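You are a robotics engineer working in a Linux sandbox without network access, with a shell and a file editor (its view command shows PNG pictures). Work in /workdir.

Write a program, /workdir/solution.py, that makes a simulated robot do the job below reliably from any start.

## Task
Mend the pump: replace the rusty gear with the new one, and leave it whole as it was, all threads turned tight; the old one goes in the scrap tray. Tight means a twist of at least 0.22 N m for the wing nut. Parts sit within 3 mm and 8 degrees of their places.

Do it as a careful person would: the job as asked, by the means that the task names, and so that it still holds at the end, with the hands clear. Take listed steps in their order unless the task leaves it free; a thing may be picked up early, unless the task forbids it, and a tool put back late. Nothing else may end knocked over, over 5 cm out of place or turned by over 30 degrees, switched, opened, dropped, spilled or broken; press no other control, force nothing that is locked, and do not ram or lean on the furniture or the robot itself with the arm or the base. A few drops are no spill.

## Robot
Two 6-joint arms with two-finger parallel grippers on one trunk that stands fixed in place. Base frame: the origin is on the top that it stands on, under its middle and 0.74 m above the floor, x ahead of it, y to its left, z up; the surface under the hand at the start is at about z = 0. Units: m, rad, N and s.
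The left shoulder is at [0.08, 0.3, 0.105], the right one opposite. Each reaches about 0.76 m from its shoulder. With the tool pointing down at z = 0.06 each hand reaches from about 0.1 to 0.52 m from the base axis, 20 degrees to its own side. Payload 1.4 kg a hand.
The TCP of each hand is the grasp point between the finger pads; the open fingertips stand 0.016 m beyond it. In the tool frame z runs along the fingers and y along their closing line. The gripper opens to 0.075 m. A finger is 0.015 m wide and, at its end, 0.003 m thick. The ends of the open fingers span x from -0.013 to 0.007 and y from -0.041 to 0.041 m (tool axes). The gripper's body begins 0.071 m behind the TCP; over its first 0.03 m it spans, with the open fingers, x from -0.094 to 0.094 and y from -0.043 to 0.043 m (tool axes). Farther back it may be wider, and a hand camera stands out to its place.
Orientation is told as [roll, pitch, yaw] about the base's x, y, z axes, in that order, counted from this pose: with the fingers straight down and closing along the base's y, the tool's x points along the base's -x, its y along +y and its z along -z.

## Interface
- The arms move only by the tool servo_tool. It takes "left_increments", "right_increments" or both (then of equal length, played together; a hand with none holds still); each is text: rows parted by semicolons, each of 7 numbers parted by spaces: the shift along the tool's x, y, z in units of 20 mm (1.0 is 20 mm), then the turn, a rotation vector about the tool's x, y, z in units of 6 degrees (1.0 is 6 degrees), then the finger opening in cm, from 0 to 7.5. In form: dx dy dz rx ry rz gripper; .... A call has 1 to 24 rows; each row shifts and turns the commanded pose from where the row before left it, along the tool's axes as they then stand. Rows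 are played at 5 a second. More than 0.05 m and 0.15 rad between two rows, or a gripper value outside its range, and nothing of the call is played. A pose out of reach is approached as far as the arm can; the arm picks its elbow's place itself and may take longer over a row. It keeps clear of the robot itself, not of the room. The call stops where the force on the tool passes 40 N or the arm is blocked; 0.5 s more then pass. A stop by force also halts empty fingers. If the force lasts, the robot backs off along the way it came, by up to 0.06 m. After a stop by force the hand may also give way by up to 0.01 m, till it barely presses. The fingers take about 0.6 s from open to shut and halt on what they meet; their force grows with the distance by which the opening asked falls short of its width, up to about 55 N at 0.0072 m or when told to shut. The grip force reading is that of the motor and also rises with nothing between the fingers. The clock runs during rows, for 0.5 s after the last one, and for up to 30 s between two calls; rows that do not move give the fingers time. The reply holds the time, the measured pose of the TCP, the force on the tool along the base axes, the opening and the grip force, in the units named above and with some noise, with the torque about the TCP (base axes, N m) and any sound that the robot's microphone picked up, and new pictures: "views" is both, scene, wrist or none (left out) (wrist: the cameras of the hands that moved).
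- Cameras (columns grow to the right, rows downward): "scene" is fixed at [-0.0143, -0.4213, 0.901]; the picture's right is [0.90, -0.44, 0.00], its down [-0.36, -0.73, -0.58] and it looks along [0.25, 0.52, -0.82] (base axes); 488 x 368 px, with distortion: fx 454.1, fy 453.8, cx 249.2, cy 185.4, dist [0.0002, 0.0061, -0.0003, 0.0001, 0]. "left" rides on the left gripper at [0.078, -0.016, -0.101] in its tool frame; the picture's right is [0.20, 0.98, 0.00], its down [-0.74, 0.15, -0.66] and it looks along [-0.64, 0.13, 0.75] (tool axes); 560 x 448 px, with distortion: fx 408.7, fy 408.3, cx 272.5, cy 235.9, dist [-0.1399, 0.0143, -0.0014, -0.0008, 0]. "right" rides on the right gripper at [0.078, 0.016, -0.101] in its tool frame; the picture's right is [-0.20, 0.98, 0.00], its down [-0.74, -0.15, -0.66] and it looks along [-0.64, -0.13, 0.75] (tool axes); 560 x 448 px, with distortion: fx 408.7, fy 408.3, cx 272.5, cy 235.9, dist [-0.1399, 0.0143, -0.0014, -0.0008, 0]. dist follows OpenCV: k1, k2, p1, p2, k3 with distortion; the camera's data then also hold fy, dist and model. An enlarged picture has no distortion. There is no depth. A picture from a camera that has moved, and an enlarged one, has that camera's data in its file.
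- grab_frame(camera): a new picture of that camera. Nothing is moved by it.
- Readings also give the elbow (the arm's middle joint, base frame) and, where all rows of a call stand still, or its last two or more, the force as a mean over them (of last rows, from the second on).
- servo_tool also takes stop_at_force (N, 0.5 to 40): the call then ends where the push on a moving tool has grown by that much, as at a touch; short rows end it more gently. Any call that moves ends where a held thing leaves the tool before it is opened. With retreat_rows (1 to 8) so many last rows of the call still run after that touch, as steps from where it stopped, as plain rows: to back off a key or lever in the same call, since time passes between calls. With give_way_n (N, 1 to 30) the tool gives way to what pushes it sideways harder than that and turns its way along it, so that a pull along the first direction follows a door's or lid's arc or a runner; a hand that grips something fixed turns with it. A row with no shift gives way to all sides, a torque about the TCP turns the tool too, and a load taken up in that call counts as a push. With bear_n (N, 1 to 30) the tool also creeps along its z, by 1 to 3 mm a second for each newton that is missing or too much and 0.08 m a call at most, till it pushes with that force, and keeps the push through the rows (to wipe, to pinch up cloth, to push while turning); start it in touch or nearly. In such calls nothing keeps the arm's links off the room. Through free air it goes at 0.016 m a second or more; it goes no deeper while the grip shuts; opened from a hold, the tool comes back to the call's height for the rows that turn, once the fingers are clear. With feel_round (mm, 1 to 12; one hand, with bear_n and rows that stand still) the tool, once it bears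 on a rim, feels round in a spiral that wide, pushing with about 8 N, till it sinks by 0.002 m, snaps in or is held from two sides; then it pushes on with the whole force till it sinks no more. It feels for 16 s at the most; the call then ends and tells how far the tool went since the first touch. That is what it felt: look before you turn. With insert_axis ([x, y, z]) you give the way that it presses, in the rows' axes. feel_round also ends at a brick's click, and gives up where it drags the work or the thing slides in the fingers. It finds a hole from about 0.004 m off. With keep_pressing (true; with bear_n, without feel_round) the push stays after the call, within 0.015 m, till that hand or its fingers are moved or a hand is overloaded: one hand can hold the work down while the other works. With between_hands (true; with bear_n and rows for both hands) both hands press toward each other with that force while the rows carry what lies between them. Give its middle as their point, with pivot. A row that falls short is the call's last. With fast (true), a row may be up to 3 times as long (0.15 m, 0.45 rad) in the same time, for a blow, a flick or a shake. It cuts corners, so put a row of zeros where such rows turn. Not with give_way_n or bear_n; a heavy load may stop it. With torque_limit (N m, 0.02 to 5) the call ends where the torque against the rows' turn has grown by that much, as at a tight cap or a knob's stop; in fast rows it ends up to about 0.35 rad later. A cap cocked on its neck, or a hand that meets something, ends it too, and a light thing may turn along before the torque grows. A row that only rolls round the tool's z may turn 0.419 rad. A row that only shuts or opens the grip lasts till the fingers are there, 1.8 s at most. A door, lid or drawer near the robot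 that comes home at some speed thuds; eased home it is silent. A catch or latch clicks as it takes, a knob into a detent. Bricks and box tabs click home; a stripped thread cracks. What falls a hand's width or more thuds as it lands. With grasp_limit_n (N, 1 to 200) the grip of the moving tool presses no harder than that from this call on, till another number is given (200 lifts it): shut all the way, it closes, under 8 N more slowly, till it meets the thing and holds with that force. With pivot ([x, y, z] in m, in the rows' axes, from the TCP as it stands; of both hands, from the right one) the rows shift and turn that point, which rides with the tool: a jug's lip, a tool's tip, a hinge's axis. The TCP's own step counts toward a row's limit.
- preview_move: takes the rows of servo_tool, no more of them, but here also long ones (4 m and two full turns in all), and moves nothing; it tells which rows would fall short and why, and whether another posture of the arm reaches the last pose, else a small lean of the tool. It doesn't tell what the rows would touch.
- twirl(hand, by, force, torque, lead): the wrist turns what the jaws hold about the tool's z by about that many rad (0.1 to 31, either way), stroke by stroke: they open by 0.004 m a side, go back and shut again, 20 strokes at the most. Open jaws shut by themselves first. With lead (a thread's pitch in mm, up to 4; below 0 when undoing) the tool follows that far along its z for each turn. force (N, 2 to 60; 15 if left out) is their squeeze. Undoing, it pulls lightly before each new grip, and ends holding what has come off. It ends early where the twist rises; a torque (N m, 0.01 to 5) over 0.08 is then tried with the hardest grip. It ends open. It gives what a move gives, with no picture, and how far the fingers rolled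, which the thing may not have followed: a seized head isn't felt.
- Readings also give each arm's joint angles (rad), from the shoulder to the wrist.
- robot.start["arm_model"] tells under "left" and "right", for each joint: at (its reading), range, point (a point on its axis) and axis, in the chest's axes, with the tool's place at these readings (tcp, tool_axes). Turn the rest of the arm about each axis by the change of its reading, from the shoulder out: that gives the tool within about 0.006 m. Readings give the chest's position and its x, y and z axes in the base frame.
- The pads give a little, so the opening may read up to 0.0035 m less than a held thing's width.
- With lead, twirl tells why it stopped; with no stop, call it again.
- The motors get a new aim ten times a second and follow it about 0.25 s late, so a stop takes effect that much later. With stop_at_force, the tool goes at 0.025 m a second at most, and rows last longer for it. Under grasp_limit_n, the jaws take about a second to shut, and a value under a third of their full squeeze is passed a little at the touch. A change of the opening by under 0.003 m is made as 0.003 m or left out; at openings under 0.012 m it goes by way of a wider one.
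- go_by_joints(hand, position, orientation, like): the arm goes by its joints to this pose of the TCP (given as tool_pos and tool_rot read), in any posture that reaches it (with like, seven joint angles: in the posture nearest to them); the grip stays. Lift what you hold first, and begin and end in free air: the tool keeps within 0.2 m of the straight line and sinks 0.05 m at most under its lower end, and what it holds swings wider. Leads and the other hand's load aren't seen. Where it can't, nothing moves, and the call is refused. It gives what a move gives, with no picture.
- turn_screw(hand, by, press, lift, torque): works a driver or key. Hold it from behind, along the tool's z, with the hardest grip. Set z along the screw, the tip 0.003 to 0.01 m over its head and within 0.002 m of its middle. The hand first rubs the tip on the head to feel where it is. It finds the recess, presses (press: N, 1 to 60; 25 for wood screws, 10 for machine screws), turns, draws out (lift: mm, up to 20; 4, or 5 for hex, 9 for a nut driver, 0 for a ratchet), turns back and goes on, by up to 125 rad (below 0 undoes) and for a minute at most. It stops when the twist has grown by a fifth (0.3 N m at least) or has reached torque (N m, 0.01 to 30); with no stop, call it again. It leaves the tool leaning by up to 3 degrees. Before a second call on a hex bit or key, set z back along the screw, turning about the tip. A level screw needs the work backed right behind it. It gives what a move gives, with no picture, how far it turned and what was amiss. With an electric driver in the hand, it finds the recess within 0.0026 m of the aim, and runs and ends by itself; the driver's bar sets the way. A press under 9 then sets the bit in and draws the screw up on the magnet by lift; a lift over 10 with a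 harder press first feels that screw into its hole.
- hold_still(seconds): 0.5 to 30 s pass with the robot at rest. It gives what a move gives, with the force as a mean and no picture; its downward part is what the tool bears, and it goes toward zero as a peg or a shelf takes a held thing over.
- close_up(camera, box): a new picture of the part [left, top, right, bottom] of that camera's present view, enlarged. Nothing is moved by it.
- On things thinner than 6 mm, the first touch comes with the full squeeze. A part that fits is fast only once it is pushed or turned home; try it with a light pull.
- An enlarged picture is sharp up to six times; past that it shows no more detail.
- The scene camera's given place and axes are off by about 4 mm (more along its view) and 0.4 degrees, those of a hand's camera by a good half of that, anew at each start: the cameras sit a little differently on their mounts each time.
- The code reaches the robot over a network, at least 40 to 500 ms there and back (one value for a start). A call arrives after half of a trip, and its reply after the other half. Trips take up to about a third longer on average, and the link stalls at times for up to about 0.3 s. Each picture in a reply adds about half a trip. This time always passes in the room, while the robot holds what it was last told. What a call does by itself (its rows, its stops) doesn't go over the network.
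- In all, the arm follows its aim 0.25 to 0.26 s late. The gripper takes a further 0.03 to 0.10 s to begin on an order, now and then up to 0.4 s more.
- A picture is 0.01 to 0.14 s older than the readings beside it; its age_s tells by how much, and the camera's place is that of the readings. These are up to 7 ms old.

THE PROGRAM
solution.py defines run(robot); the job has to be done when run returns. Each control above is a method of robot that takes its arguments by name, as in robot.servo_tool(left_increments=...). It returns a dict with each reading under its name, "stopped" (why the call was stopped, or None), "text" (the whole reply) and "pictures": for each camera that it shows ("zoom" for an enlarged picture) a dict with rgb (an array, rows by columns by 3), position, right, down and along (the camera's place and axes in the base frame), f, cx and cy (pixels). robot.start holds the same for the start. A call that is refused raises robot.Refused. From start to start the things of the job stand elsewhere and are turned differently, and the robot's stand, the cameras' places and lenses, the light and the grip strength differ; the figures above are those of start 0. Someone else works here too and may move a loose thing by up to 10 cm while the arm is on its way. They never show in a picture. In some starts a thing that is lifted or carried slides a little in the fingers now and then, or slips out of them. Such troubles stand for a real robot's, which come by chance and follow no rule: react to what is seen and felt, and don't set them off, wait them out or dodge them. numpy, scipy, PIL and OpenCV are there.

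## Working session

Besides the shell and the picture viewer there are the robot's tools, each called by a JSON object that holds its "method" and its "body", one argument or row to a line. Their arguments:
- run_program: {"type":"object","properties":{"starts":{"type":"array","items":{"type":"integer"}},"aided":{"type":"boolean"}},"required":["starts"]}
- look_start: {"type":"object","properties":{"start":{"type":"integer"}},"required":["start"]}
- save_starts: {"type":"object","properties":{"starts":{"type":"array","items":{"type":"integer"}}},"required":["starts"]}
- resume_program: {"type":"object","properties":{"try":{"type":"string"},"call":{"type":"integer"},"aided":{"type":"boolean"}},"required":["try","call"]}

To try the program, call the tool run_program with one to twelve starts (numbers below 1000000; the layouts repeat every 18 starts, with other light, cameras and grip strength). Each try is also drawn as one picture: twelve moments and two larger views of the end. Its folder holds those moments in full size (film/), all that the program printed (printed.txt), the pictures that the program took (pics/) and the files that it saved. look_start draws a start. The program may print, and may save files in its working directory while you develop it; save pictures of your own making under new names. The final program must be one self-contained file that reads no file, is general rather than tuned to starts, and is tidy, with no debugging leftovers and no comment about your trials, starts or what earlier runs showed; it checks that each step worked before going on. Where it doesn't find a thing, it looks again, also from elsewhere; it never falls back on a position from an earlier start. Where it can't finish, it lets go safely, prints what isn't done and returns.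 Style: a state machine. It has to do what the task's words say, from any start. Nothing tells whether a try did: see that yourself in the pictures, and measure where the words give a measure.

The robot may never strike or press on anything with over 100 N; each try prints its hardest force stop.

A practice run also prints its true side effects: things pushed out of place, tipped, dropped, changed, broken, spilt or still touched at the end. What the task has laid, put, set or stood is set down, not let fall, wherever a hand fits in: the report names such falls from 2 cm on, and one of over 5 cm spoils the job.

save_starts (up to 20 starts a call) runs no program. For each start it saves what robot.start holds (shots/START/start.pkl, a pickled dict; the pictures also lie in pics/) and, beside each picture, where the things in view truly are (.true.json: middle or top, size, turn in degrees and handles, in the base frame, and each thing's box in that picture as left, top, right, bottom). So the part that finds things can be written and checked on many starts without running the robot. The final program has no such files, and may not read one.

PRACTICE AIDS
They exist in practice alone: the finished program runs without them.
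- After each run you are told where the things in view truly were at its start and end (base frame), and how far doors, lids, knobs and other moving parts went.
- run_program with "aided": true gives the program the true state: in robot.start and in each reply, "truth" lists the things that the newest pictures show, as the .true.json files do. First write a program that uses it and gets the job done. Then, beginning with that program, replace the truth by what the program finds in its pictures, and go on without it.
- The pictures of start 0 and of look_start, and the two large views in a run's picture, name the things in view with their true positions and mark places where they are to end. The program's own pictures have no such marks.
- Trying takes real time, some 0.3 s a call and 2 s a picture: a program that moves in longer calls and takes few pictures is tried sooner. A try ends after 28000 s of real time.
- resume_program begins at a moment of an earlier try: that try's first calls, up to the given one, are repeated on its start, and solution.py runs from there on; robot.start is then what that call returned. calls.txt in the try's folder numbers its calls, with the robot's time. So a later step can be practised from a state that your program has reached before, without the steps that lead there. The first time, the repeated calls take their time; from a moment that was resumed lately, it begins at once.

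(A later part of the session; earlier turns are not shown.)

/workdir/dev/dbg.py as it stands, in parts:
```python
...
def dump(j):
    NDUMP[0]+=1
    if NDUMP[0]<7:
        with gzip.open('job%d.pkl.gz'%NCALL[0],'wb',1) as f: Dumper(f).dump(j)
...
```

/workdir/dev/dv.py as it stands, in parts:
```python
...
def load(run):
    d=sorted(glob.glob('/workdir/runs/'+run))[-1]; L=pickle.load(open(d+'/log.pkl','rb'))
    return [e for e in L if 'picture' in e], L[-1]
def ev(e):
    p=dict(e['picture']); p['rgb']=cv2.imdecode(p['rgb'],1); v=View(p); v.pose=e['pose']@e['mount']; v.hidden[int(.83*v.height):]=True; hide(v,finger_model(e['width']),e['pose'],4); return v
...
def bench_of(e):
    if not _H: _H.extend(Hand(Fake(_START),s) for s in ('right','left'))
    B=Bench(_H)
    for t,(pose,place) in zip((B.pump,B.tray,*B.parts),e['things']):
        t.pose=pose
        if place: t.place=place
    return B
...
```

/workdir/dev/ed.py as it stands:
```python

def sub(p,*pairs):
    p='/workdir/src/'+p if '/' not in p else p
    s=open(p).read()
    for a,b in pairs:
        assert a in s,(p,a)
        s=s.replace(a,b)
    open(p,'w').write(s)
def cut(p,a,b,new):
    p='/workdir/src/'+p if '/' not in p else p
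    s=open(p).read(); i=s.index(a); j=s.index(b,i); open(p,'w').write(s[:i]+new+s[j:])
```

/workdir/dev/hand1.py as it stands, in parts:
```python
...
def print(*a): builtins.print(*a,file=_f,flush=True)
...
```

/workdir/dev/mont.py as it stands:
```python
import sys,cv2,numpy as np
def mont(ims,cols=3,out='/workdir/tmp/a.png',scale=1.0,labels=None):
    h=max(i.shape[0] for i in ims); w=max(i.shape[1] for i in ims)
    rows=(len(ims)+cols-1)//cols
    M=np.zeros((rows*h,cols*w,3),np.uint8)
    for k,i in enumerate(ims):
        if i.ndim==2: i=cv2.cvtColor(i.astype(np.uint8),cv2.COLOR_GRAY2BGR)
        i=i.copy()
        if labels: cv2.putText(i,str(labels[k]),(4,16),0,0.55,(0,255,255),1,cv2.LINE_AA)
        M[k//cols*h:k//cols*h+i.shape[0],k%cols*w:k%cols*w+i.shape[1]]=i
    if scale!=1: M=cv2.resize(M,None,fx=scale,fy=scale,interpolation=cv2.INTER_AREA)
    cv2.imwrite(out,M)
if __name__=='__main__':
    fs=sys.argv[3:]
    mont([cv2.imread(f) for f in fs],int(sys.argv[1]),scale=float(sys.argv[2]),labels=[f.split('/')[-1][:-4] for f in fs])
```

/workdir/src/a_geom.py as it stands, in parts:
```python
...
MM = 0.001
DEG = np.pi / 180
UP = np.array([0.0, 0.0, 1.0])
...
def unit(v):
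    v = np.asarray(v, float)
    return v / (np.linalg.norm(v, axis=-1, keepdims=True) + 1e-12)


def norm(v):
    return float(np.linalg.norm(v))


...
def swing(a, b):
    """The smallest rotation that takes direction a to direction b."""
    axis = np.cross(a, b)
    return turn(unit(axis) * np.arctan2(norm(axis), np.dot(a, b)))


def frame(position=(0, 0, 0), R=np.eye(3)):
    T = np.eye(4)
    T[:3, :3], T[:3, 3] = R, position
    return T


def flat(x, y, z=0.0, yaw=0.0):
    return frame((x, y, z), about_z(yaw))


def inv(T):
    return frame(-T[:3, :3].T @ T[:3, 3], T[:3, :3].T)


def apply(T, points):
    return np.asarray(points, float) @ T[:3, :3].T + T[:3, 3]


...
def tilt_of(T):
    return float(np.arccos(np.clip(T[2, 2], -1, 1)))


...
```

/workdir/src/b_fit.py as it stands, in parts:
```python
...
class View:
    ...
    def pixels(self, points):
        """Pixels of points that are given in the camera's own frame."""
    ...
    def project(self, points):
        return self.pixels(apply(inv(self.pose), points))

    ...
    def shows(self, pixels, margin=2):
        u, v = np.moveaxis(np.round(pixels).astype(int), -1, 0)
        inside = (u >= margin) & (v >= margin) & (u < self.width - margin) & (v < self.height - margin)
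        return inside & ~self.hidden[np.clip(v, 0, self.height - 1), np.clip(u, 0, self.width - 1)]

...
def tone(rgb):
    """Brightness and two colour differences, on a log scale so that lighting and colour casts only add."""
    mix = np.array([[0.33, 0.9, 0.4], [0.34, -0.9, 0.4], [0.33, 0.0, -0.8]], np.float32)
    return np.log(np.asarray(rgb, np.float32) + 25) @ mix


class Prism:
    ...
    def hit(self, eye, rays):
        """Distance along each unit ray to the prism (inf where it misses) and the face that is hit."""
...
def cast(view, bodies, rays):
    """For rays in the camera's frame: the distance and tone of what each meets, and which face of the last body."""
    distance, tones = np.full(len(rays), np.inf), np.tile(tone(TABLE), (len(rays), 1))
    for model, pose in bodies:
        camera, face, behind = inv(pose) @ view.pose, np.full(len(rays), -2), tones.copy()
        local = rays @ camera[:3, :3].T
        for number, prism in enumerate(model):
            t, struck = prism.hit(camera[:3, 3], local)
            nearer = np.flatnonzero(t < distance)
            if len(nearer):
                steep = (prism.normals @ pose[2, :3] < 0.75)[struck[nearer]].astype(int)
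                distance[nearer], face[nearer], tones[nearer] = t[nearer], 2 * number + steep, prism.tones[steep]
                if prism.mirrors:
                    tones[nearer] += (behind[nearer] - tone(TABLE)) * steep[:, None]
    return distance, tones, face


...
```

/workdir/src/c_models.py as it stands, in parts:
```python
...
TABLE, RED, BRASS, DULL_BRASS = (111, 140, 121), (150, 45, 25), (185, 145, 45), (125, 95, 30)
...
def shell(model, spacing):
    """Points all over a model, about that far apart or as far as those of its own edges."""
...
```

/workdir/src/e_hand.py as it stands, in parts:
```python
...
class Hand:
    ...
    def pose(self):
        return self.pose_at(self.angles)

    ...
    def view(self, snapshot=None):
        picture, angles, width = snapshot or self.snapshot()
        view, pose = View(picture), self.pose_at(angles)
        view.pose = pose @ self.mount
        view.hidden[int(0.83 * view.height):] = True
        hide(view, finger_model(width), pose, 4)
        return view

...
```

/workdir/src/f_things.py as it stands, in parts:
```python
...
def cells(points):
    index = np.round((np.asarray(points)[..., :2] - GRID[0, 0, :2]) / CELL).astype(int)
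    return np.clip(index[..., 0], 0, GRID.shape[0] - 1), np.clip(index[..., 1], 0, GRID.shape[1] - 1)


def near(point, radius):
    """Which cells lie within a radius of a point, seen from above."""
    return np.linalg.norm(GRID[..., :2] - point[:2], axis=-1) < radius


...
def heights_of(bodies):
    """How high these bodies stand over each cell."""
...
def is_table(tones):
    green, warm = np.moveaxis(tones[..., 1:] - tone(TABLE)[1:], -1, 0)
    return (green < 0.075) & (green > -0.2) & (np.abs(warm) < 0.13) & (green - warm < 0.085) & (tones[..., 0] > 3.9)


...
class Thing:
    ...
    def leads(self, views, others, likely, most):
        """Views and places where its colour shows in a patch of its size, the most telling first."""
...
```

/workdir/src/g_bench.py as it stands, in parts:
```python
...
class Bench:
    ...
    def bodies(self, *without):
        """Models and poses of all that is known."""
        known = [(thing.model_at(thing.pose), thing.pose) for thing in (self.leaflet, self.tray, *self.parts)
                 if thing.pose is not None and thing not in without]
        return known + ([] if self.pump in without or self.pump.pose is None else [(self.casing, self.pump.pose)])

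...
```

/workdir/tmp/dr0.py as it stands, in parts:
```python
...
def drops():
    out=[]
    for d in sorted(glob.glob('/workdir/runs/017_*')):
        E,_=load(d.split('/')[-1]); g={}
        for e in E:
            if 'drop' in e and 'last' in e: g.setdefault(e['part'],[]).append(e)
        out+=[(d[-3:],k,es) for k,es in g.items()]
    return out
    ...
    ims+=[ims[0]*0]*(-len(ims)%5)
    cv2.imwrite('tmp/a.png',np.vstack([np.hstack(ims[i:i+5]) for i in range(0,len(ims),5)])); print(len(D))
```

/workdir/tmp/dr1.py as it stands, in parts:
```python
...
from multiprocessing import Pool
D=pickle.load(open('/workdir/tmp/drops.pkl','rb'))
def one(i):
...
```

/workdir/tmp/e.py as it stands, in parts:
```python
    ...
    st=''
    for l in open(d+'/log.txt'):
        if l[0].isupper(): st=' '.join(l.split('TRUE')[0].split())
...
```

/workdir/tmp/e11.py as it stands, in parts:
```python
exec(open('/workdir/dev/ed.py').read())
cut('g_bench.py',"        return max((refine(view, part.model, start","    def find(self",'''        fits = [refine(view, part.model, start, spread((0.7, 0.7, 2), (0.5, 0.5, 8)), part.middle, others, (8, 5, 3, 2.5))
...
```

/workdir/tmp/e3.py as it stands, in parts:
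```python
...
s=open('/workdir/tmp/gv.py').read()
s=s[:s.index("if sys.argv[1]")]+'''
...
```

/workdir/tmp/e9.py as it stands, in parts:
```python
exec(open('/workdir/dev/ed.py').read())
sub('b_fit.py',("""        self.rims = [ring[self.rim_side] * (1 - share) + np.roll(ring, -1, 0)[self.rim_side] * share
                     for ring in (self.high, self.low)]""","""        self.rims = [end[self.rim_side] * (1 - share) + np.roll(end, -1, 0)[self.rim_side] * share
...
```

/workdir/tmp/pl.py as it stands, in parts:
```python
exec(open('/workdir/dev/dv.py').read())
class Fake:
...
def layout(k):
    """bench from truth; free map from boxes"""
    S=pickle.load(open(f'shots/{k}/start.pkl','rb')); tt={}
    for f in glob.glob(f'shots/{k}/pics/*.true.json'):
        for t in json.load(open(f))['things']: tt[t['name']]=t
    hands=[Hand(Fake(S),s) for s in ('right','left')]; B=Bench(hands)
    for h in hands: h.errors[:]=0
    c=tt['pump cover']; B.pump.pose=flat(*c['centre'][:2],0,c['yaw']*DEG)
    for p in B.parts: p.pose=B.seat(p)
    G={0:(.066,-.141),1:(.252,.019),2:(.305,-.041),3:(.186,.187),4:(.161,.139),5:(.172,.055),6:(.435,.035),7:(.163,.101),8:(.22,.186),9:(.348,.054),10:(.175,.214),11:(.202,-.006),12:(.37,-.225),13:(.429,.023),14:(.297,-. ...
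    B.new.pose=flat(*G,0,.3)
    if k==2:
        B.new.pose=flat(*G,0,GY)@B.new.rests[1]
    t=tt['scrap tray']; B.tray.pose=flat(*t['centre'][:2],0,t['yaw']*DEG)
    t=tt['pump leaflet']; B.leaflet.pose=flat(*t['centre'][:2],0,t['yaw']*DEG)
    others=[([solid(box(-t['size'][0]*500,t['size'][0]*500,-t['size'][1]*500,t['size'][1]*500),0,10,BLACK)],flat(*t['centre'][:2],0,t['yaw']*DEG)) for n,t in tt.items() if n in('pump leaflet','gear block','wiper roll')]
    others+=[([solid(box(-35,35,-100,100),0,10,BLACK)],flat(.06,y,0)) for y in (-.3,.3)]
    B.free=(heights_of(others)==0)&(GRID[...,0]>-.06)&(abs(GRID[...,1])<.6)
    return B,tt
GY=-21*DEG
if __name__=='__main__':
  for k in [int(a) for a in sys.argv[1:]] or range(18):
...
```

```bash
cd /workdir && python3 - <<'EOF'
exec(open('dev/ed.py').read())
sub('b_fit.py',("""    distance, tones = np.full(len(rays), np.inf), np.tile(tone(TABLE), (len(rays), 1))
""","""    distance, tones, face = np.full(len(rays), np.inf), np.tile(tone(TABLE), (len(rays), 1)), None
"""))
EOF
for f in runs/01[3-7]*/log.txt; do grep -B3 -H 'WEIGH.*slipped' $f | grep -E 'WEIGH|#' | tail -12 | grep -B1 WEIGH | cut -c1-230 | sed 's/runs\///; s/\/log.txt//' ; done | grep -v '^--' | head -60
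```

```text
016_start78- #194 l t543 n17 [337.7 67.3 137.5] y-89.8 t3.4 lag[-1.1 -0.5 4.4] F[-0.1 -0.7 0.1] Tz0.01 w49.0/49  @17 the held thing left the tool
016_start78:WEIGH wear plate table TRUE-est[0.3 0.8 -64.5] dy-0 tilt0/0 it slipped out of the fingers
016_start78- #270 l t711 n27 [292.4 159.9 161.7] y-66.6 t3.6 lag[-2.5 2.3 4.4] F[0.3 -0.1 -1.7] Tz0.07 w49.0/49  @18 the held thing left the tool
016_start78:WEIGH wear plate pump TRUE-est[-36.0 14.3 -136.1] dy-14 tilt167/1 it slipped out of the fingers
016_start79- #117 l t365 n20 [338.8 279.0 44.0] y-4.5 t0.4 lag[-0.5 -0.3 -0.5] F[-1.0 0.4 0.2] Tz-0.02 w9.2/9  @20 the held thing left the tool
016_start79:WEIGH wing nut table TRUE-est[-0.4 -2.2 -26.0] dy1 tilt0/0 it slipped out of the fingers
016_start79- #323 l t796 n21 [332.9 248.1 103.5] y25.7 t0.5 lag[1.0 4.5 2.6] F[0.4 -0.4 -2.7] Tz-0.03 w9.2/9  @10 the held thing left the tool
016_start79:WEIGH wing nut pump TRUE-est[-0.5 6.9 -85.4] dy8 tilt0/0 it slipped out of the fingers
016_start80- #212 l t600 n23 [254.8 154.3 126.6] y-34.1 t9.2 lag[-3.5 -0.6 -1.6] F[0.8 0.9 -0.7] Tz0.05 w5.3/5  @7 the held thing left the tool
016_start80:WEIGH new gear pump TRUE-est[-16.2 15.7 -61.2] dy7 tilt1/0 it slipped out of the fingers
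016_start80- #248 l t673 n24 [249.5 306.0 86.7] y8.5 t5.9 lag[2.3 0.0 3.7] F[-0.4 0.5 -1.4] Tz0.00 w49.0/49  @5 the held thing left the tool
016_start80:WEIGH wear plate pump TRUE-est[5.9 6.0 -68.6] dy2 tilt0/0 it slipped out of the fingers
016_start87- #231 l t650 n1 [337.4 93.7 118.8] y-47.3 t2.6 lag[0.5 -0.9 2.1] F[-1.9 0.4 -1.9] Tz-0.01 w4.3/5  @1 the held thing left the tool
016_start87:WEIGH new gear pump TRUE-est[0.4 0.3 -25.7] dy0 tilt0/0 it slipped out of the fingers
016_start87- #255 l t702 n25 [338.4 111.4 104.2] y-89.8 t1.5 lag[0.3 3.0 3.5] F[-0.7 0.7 -1.6] Tz0.04 w49.0/49 {'stop': 6.0} @12 the held thing left the tool
016_start87:WEIGH wear plate pump TRUE-est[-4.1 -0.4 -31.0] dy-0 tilt0/1 it slipped out of the fingers
016_start87- #295 l t782 n16 [334.0 183.1 144.2] y-23.0 t0.6 lag[-0.1 2.2 3.9] F[-0.8 -0.4 -0.3] Tz-0.04 w15.4/15  @12 the held thing left the tool heard: thud
016_start87:WEIGH washer pump TRUE-est[-7.4 21.8 -116.7] dy0 tilt0/0 it slipped out of the fingers
017_start102- #170 l t541 n8 [316.6 -27.0 149.5] y-77.0 t7.6 lag[-1.6 -0.8 3.9] F[-0.1 -0.4 -0.4] Tz-0.01 w49.3/49  @8 the held thing left the tool
017_start102:WEIGH wear plate table TRUE-est[-99.1 -73.6 -125.1] dy-63 tilt168/2 it slipped out of the fingers
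```

```bash
cd /workdir && export OMP_NUM_THREADS=1 && cat > tmp/dr2.py <<'EOF'
exec(open('/workdir/dev/dv.py').read())
D=pickle.load(open('/workdir/tmp/drops.pkl','rb'))
def case(i):
    r,k,es=D[i]; B=bench_of(es[-1]); part=B.parts[k]; part.last_pose=es[0]['last']; part.pose=None; part.place='table'; vs=[ev(e) for e in es]
    B.free[:]=True; return B,part,vs,es[0]['drop']
if __name__=='__main__':
    ims=[]
    for i in map(int,sys.argv[1:]):
        B,part,vs,(X,tilt,yaw)=case(i)
        for v in vs:
            im=v.rgb[:,:,::-1].copy(); u=v.project(X); cv2.circle(im,tuple(np.round(u).astype(int)),40,(0,255,0),1); cv2.putText(im,'%d t%d'%(i,tilt),(5,25),0,.9,(255,255,255),2)
            ims.append(cv2.resize(im,None,fx=.6,fy=.6,interpolation=cv2.INTER_AREA))
    while len(ims)%6: ims.append(ims[0]*0)
    cv2.imwrite('tmp/a.png',np.vstack([np.hstack(ims[k:k+6]) for k in range(0,len(ims),6)]))
EOF
python3 tmp/dr2.py 13 19 27 52 76 26 82 65 17 71
```

```text
(no output)
```

View /workdir/tmp/a.png

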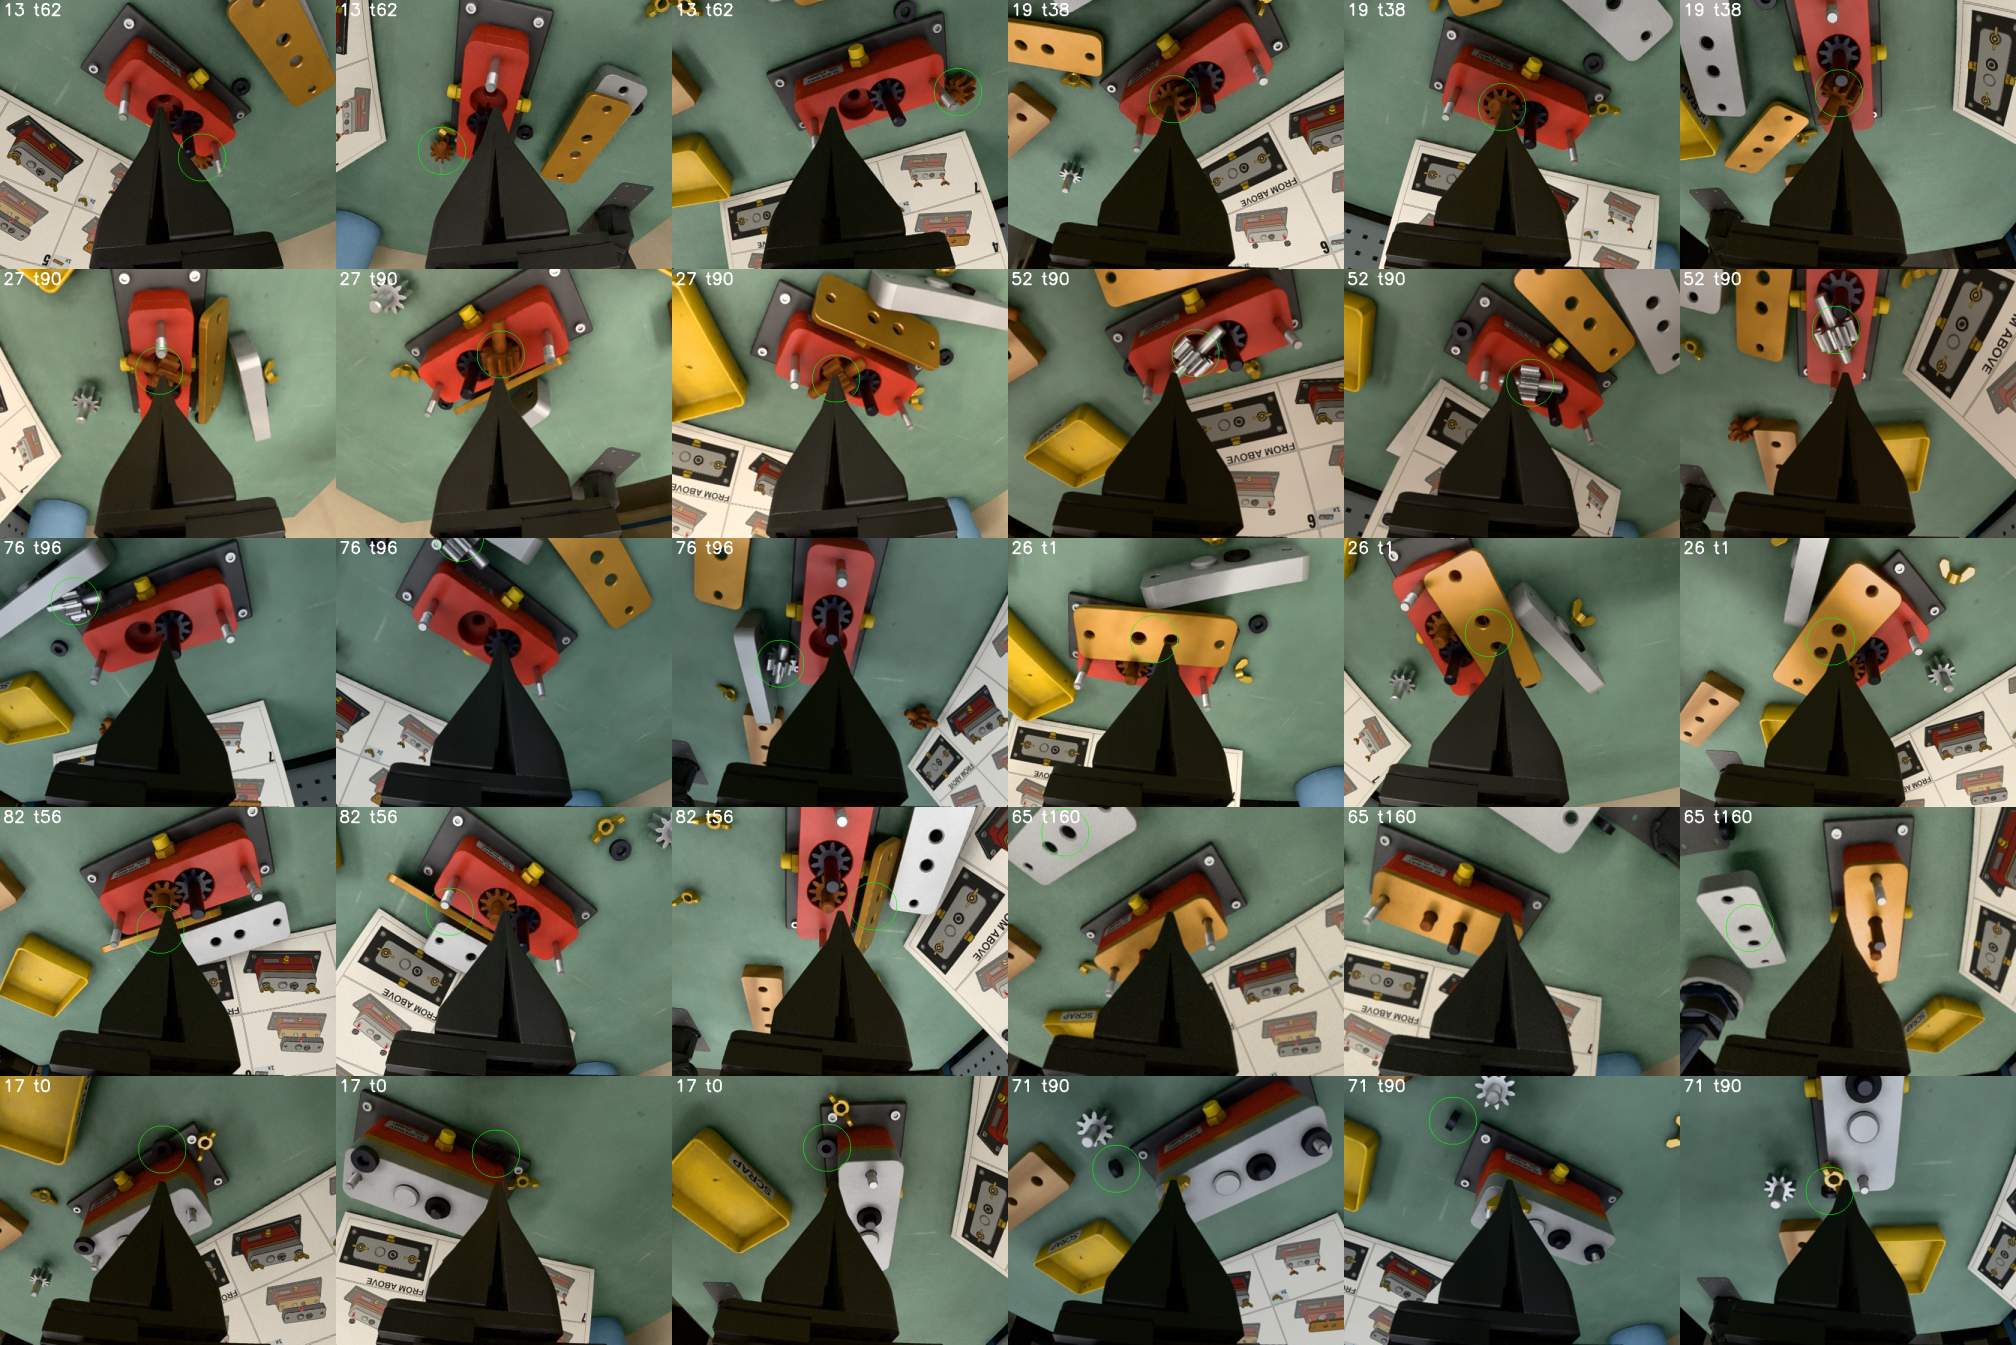

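```bash
cd /workdir && export OMP_NUM_THREADS=1 && cat > tmp/cl.py <<'EOF'
exec(open('/workdir/tmp/dr2.py').read().split("if __name__")[0])
def rays_of(view,pixels):
    K = np.array([[view.f[0], 0, view.centre[0]], [0, view.f[1], view.centre[1]], [0, 0, 1]])
    xy = cv2.undistortPoints(np.asarray(pixels, float).reshape(-1, 1, 2), K, view.dist)[:, 0]
    return unit(np.c_[xy, np.ones(len(xy))])
def cast_of(view):
    view.sample(np.zeros((1,2)),0.8)
    sample = view.smoothed[0.8][::4, ::4].reshape(-1, 3)
    table = sample[(np.abs(sample[:, 1] - sample[:, 2] + 0.2) < 0.11) & (np.abs(sample[:, 2]) < 0.2) & (sample[:, 0] > 4.4)]
    return np.median(table, 0) - tone(TABLE) if len(table) > 200 else 0
class Clues:
    def __init__(s,view,colour,others):
        s.view=view
        px=np.stack(np.meshgrid(np.arange(0,view.width,2),np.arange(0,view.height,2)),-1); shape=px.shape[:2]
        d,behind,_=cast(view,others,rays_of(view,px)); s.distance=d.reshape(shape); behind=behind.reshape(shape+(3,))
        t=view.sample(px,0.8)-cast_of(view); s.t=t; s.behind=behind
        def unlike(c): return (((t-c)/(np.abs(c)*(0,.3,.3)+(.8,.15,.15)))**2).sum(-1)
        bg=np.where(is_table(t)&np.isinf(s.distance),0,unlike(behind))
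        s.map=(np.clip(np.minimum(bg,2.2)-unlike(colour),-1,1)*view.shows(px)).astype(np.float32)
if __name__=='__main__':
    ims=[]
    for i in map(int,sys.argv[1:]):
        B,part,vs,(X,tilt,yaw)=case(i)
        for v in vs:
            c=Clues(v,part.colour,B.bodies(part)); im=cv2.cvtColor(((c.map+1)*127).astype(np.uint8),cv2.COLOR_GRAY2BGR)
            u=v.project(X)/2; cv2.circle(im,tuple(np.round(u).astype(int)),25,(0,255,0),1); cv2.putText(im,'%d t%d'%(i,tilt),(5,215),0,.6,(0,0,255),2)
            ims.append(im)
    while len(ims)%6: ims.append(ims[0]*0)
    cv2.imwrite('tmp/a.png',np.vstack([np.hstack(ims[k:k+6]) for k in range(0,len(ims),6)]))
EOF
time python3 tmp/cl.py 13 19 27 52 76 26 82 65 17 71 15 63
```

```text
real	0m12.325s
user	0m11.266s
sys	0m0.959s
```

View /workdir/tmp/a.png

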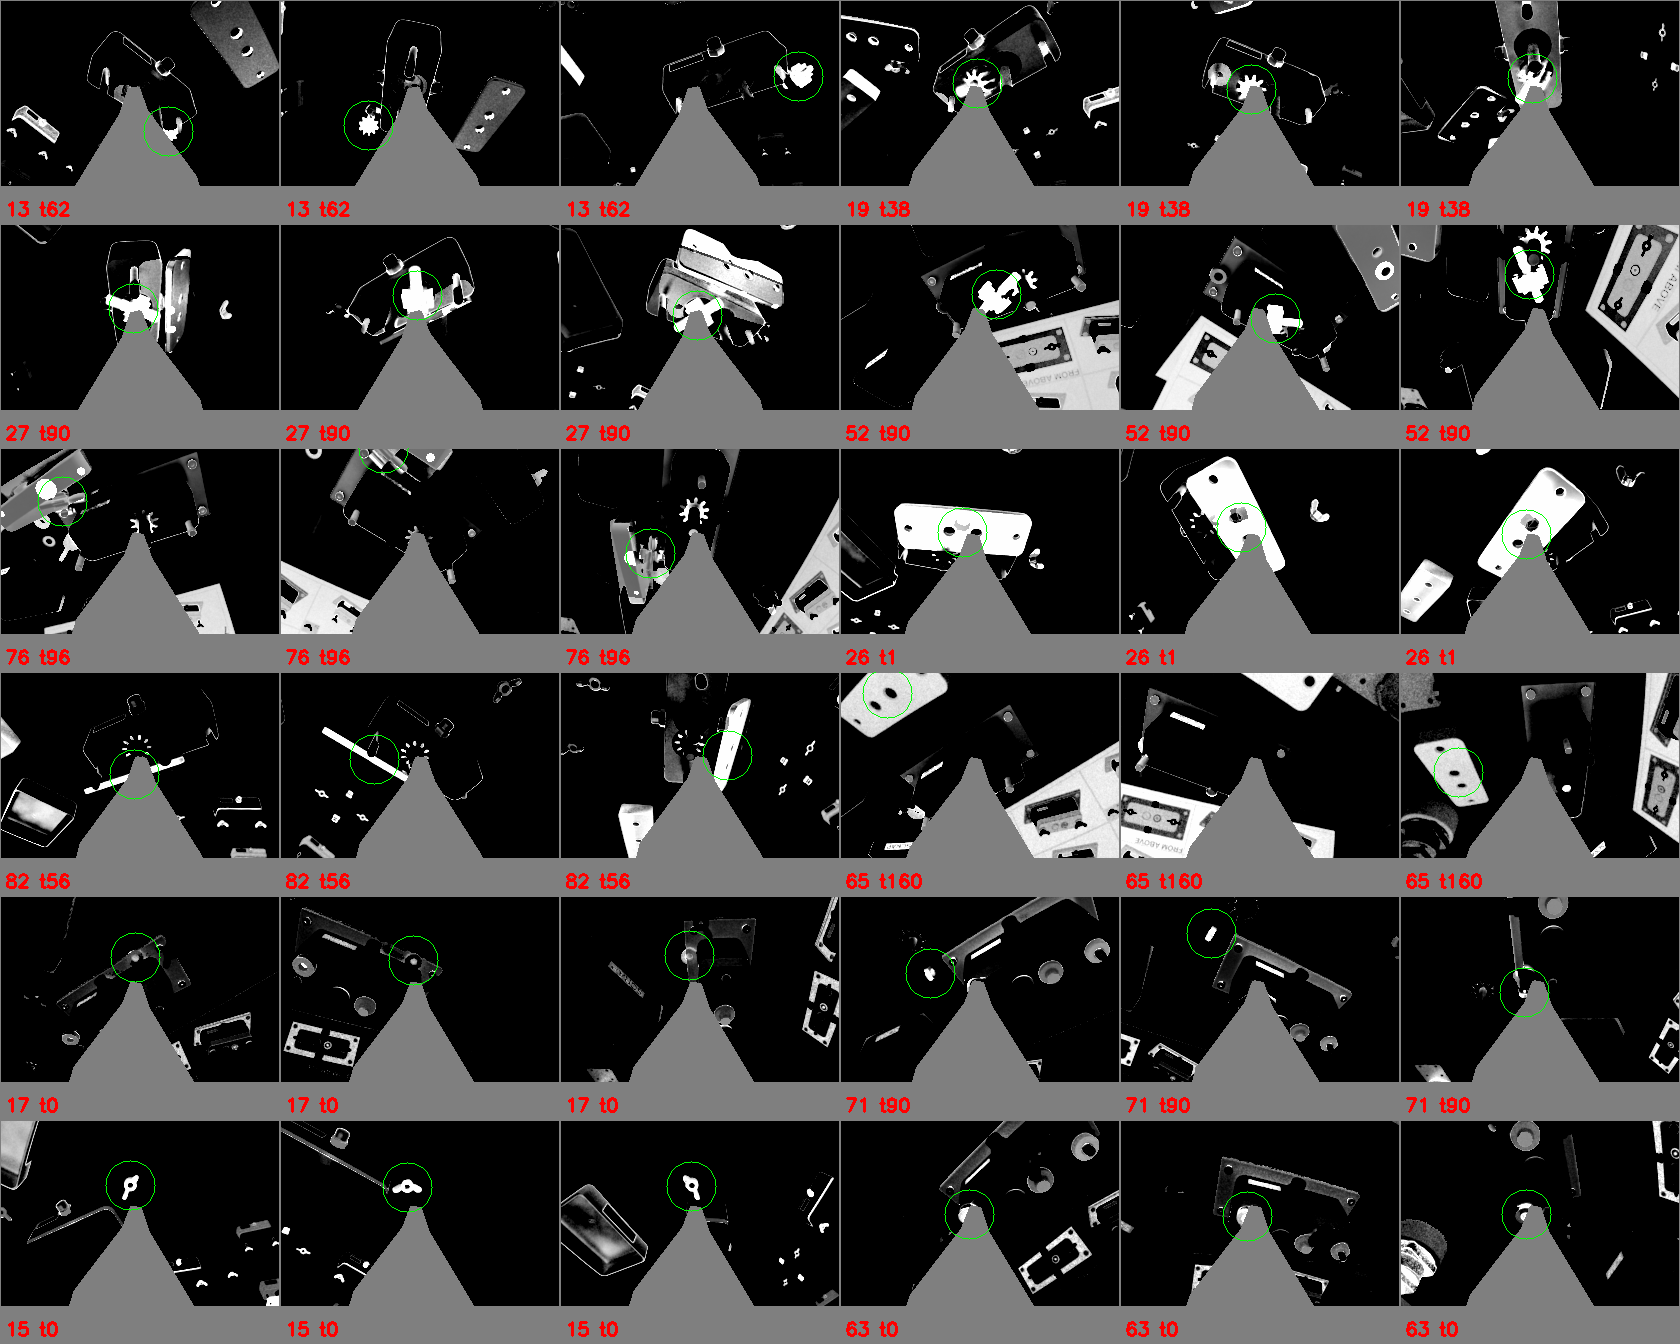

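```bash
cd /workdir && export OMP_NUM_THREADS=1 && cat > tmp/ps.py <<'EOF'
exec(open('/workdir/tmp/cl.py').read().split("if __name__")[0])
from multiprocessing import Pool
_k=np.arange(240)+.5; _z=1-_k/120
SIGHTS=np.c_[np.sqrt(1-_z**2)*np.cos(2.39996*_k),np.sqrt(1-_z**2)*np.sin(2.39996*_k),_z]
SIL={}
def silhouettes(part):
    if part.name not in SIL:
        r=np.linalg.norm(part.shell-part.middle,axis=1).max(); ticks,step=np.linspace(-r,r,56,retstep=True)
        rays=unit(np.stack(np.meshgrid(ticks,ticks,[1.]),-1).reshape(-1,3)); P=[];A=[]
        for d in SIGHTS:
            eye=part.middle-d; rr=rays@swing(UP,d).T
            t=np.min([p.hit(eye,rr)[0] for p in part.model],0); h=np.flatnonzero(t<np.inf)
            A.append(len(h)*step**2); h=np.random.default_rng(0).permutation(h)[np.arange(90)%len(h)]; P.append(eye+rr[h]*t[h,None])
        SIL[part.name]=np.array(P)-part.middle,np.array(A)
    return SIL[part.name]
def support(c,part,X,R):
    P,A=silhouettes(part); v=c.view; T=inv(v.pose); X=apply(T,X); R=T[:3,:3]@R
    k=(np.einsum('ki,kij->kj',X,R)@SIGHTS.T).argmax(1); pts=P[k]@R.transpose(0,2,1)+X[:,None]
    px=np.round(v.pixels(pts)/2).astype(int); u=np.clip(px[...,0],0,c.map.shape[1]-1); w=np.clip(px[...,1],0,c.map.shape[0]-1)
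    val=c.map[w,u]*(np.linalg.norm(pts,axis=-1)<c.distance[w,u]+3*MM)
    return val.mean(1)*A[k]*v.f[0]**2/np.maximum((X**2).sum(1),.01)
def depths(part,ground,X,R):
    pts=(part.shell[::max(len(part.shell)//120,1)]-part.middle)@R.transpose(0,2,1)+X[:,None]
    return ground[cells(pts)]-pts[...,2]
def merit(clues,part,ground,X,R):
    d=depths(part,ground,X,R); odd=np.clip((d-1.5*MM)/(6*MM),0,1).mean(1)+np.clip((-d.max(1)-MM)/(25*MM),0,1)
    return sum(support(c,part,X,R) for c in clues)/(silhouettes(part)[1].mean()*(408/.25)**2)-odd
def settle(part,clues,ground,place,rng):
    n=1200; R=Rotation.random(n,random_state=rng).as_matrix()
    rests=np.array([r[:3,:3] for r in part.rests]); R[::2]=Rotation.from_rotvec(np.outer(rng.uniform(0,2*np.pi,n//2),UP)).as_matrix()@rests[rng.integers(len(rests),size=n//2)]
    X=place+rng.normal(size=(n,3))*(.15*part.size+3*MM); X[:,2]+=np.percentile(depths(part,ground,X,R),90,axis=1)
    for count,brood,step in zip(np.geomspace(50,6,16).astype(int),np.geomspace(16,40,16).astype(int),np.geomspace(1,.15,16)):
        m=merit(clues,part,ground,X,R)
        if len(m)==n and step==1: keep=np.argsort(-m)[:count]
        else:
            m=m.reshape(-1,last); keep=m.argmax(1)+np.arange(len(m))*last; keep=keep[np.argsort(-m.max(1))[:count]]
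        noise=rng.normal(size=(count,brood,6))*step*rng.uniform(0,1,(count,brood,1)); noise[:,0]=0; last=brood
        X=(X[keep,None]+noise[...,:3]*(.08*part.size+3*MM)).reshape(-1,3)
        R=Rotation.from_rotvec(noise[...,3:].reshape(-1,3)*.4).as_matrix()@np.repeat(R[keep],brood,0)
    m=merit(clues,part,ground,X,R).reshape(-1,last); keep=m.argmax(1)+np.arange(len(m))*last
    return [(mm,frame(x-r@part.middle,r)) for mm,x,r in zip(m.max(1),X[keep],R[keep])]
def err(part,k,pose,X,tilt):
    e=(apply(pose,part.middle)-X)*1e3; te=tilt_of(pose)/DEG; return norm(e),min(abs(te-tilt),abs(180-te-tilt) if k in(2,4,5) else 999)
def clean(i,B):
    r,k,es=D[i]
    for r2,k2,es2 in D[:i]:
        if r2==r and 4<es2[0]['drop'][1]<176 and k2!=k: B.parts[k2].pose=None
    front=B.pump.pose@flat(0,0,0,np.pi*(B.pump.pose[:3,1]@B.pump.pose[:3,3]<0))
    t=LEAF[r]; B.leaflet.pose=flat(*t['centre'][:2],0,t['yaw']*DEG)
import os
if not os.path.exists('tmp/leaf.pkl'): pickle.dump({r:load('017_start%s'%r)[1]['first']['pump leaflet'] for r in {d[0] for d in D}},open('tmp/leaf.pkl','wb'))
LEAF=pickle.load(open('tmp/leaf.pkl','rb'))
def one(i):
    B,part,vs,(X,tilt,yaw)=case(i); clean(i,B); vis=sum(bool(v.shows(v.project(X),12)) for v in vs); t=time.process_time()
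    if not vis: return None
    others=B.bodies(part); ground=heights_of(others); clues=[Clues(v,part.colour,others) for v in vs]; rng=np.random.default_rng(0)
    places=[]
    for v,p in part.leads(vs,others,.15+near(part.last_pose[:3,3],.13),10):
        if all(norm((p-q)[:2])>.25*part.size for q in places): places.append(p)
    C=sorted([c for p in places[:6] for c in settle(part,clues,ground,p,rng)],key=lambda c:-c[0])
    E=[err(part,D[i][1],p,X,tilt) for _,p in C]; ok=[j for j,e in enumerate(E) if e[0]<6 and e[1]<14]
    return i,'%d %s t%d z%.0f vis%d best m%.2f e%.0f/%.0f'%(i,part.name[:7],tilt,X[2]*1e3,vis,C[0][0],*E[0])+(' ok#%d m%.2f'%(ok[0],C[ok[0]][0]) if ok else ' MISS')+' %.0fs'%(time.process_time()-t),C,bool(ok) and ok[0]==0
if __name__=='__main__':
    ids=[i for i in range(len(D)) if len(sys.argv)<2 or str(D[i][1]) in sys.argv[1]]
    with Pool(2) as p: R=[x for x in p.map(one,ids,1) if x]
    pickle.dump(R,open('/workdir/tmp/ps.pkl','wb'))
    print('good',sum(x[3] for x in R),'of',len(R),np.sort([x[2][0][0] for x in R if x[3]]).round(2))
    for x in sorted(R,key=lambda x:D[x[0]][1]):
        if not x[3]: print(x[1])
EOF
time python3 tmp/ps.py
```

```text
Traceback (most recent call last):
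  File "/workdir/tmp/ps.py", line 1, in <module>
    exec(open('/workdir/tmp/cl.py').read().split("if __name__")[0])
    ~~~~^^^^^^^^^^^^^^^^^^^^^^^^^^^^^^^^^^^^^^^^^^^^^^^^^^^^^^^^^^^
  File "<string>", line 1
    exec(open('/workdir/tmp/dr2.py').read().split("
                                                  ^
SyntaxError: unterminated string literal (detected at line 1)

real	0m0.105s
user	0m0.086s
sys	0m0.012s
```

```bash
cd /workdir && export OMP_NUM_THREADS=1 && sed -i '1s/.*/exec(open("\/workdir\/tmp\/cl.py").read().rsplit("if __name__",1)[0])/' tmp/ps.py && time python3 tmp/ps.py
```

```text
good 38 of 83 [0.76 0.76 0.9  0.94 0.98 1.02 1.05 1.24 1.32 1.38 1.41 1.55 1.65 1.76 1.78 1.8  1.85 1.9  2.1  2.14 2.14 2.38 2.39 2.4  2.41 2.45 2.63 2.66 2.68 2.71 2.73 2.84 2.92
 3.22 3.28 3.68 3.93 4.18]
27 rusty g t90 z61 vis2 best m2.55 e5/15 ok#11 m2.38 3s
43 rusty g t90 z18 vis2 best m1.62 e171/1 ok#7 m0.62 3s
67 rusty g t0 z88 vis2 best m1.72 e15/19 MISS 5s
75 rusty g t90 z18 vis1 best m0.54 e7/10 ok#1 m0.54 5s
20 new gea t68 z20 vis3 best m1.09 e67/57 ok#8 m0.80 5s
28 new gea t90 z18 vis1 best m1.34 e143/34 ok#34 m0.15 3s
44 new gea t0 z88 vis1 best m0.20 e9/168 MISS 3s
60 new gea t0 z33 vis3 best m1.14 e62/96 MISS 4s
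68 new gea t59 z21 vis3 best m0.61 e210/49 MISS 4s
76 new gea t96 z26 vis2 best m0.87 e43/67 MISS 5s
89 new gea t90 z-722 vis1 best m2.04 e1123/44 MISS 4s
42 wear pl t8 z9 vis3 best m3.06 e7/17 ok#6 m2.90 2s
50 wear pl t172 z10 vis3 best m3.04 e10/0 ok#2 m2.99 4s
74 wear pl t180 z4 vis2 best m2.06 e7/6 ok#4 m2.01 4s
88 wear pl t0 z4 vis2 best m2.33 e20/9 ok#13 m2.24 4s
11 cover t180 z14 vis1 best m1.86 e6/155 ok#16 m1.60 5s
18 cover t180 z14 vis1 best m1.69 e11/153 ok#15 m1.41 3s
25 cover t90 z28 vis2 best m0.66 e7/3 ok#9 m0.55 2s
33 cover t173 z17 vis1 best m1.33 e11/148 ok#6 m1.09 2s
41 cover t180 z14 vis1 best m0.96 e13/6 MISS 2s
49 cover t180 z14 vis2 best m1.24 e16/8 ok#1 m1.21 3s
57 cover t180 z14 vis1 best m1.46 e8/151 ok#12 m1.09 3s
65 cover t160 z36 vis2 best m1.15 e2/130 MISS 3s
73 cover t90 z28 vis3 best m0.53 e16/10 ok#5 m0.43 3s
81 cover t172 z15 vis3 best m0.71 e29/93 MISS 3s
87 cover t174 z15 vis3 best m2.20 e4/160 ok#5 m2.12 4s
17 washer t0 z14 vis3 best m-0.02 e81/88 MISS 4s
72 washer t180 z89 vis3 best m4.01 e2/17 ok#9 m3.80 5s
80 washer t180 z4 vis2 best m2.64 e169/14 ok#9 m1.24 5s
2 washer t0 z4 vis2 best m0.93 e2/14 ok#2 m0.84 5s
16 washer t0 z89 vis3 best m4.32 e3/17 MISS 4s
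31 washer t0 z14 vis3 best m1.46 e131/84 MISS 2s
39 washer t0 z4 vis2 best m0.68 e2/19 ok#5 m0.58 3s
47 washer t0 z14 vis3 best m0.18 e122/50 MISS 4s
63 washer t0 z89 vis1 best m1.52 e3/86 ok#4 m1.46 4s
79 washer t160 z93 vis2 best m2.81 e5/56 ok#1 m2.77 5s
85 washer t0 z89 vis2 best m2.45 e1/55 ok#2 m2.42 3s
1 wing nu t118 z7 vis1 best m0.87 e8/8 ok#4 m0.83 4s
22 wing nu t90 z8 vis2 best m1.52 e8/5 ok#2 m1.49 3s
30 wing nu t90 z8 vis1 best m0.91 e122/1 MISS 3s
7 wing nu t0 z10 vis2 best m1.29 e71/82 ok#10 m0.67 5s
45 wing nu t0 z10 vis1 best m0.00 e224/97 MISS 4s
53 wing nu t35 z13 vis1 best m1.12 e68/68 MISS 4s
77 wing nu t0 z10 vis1 best m0.45 e338/100 ok#6 m0.38 4s
83 wing nu t118 z7 vis2 best m0.37 e7/6 ok#1 m0.37 4s
real	2m49.432s
user	5m25.904s
sys	0m3.219s
```

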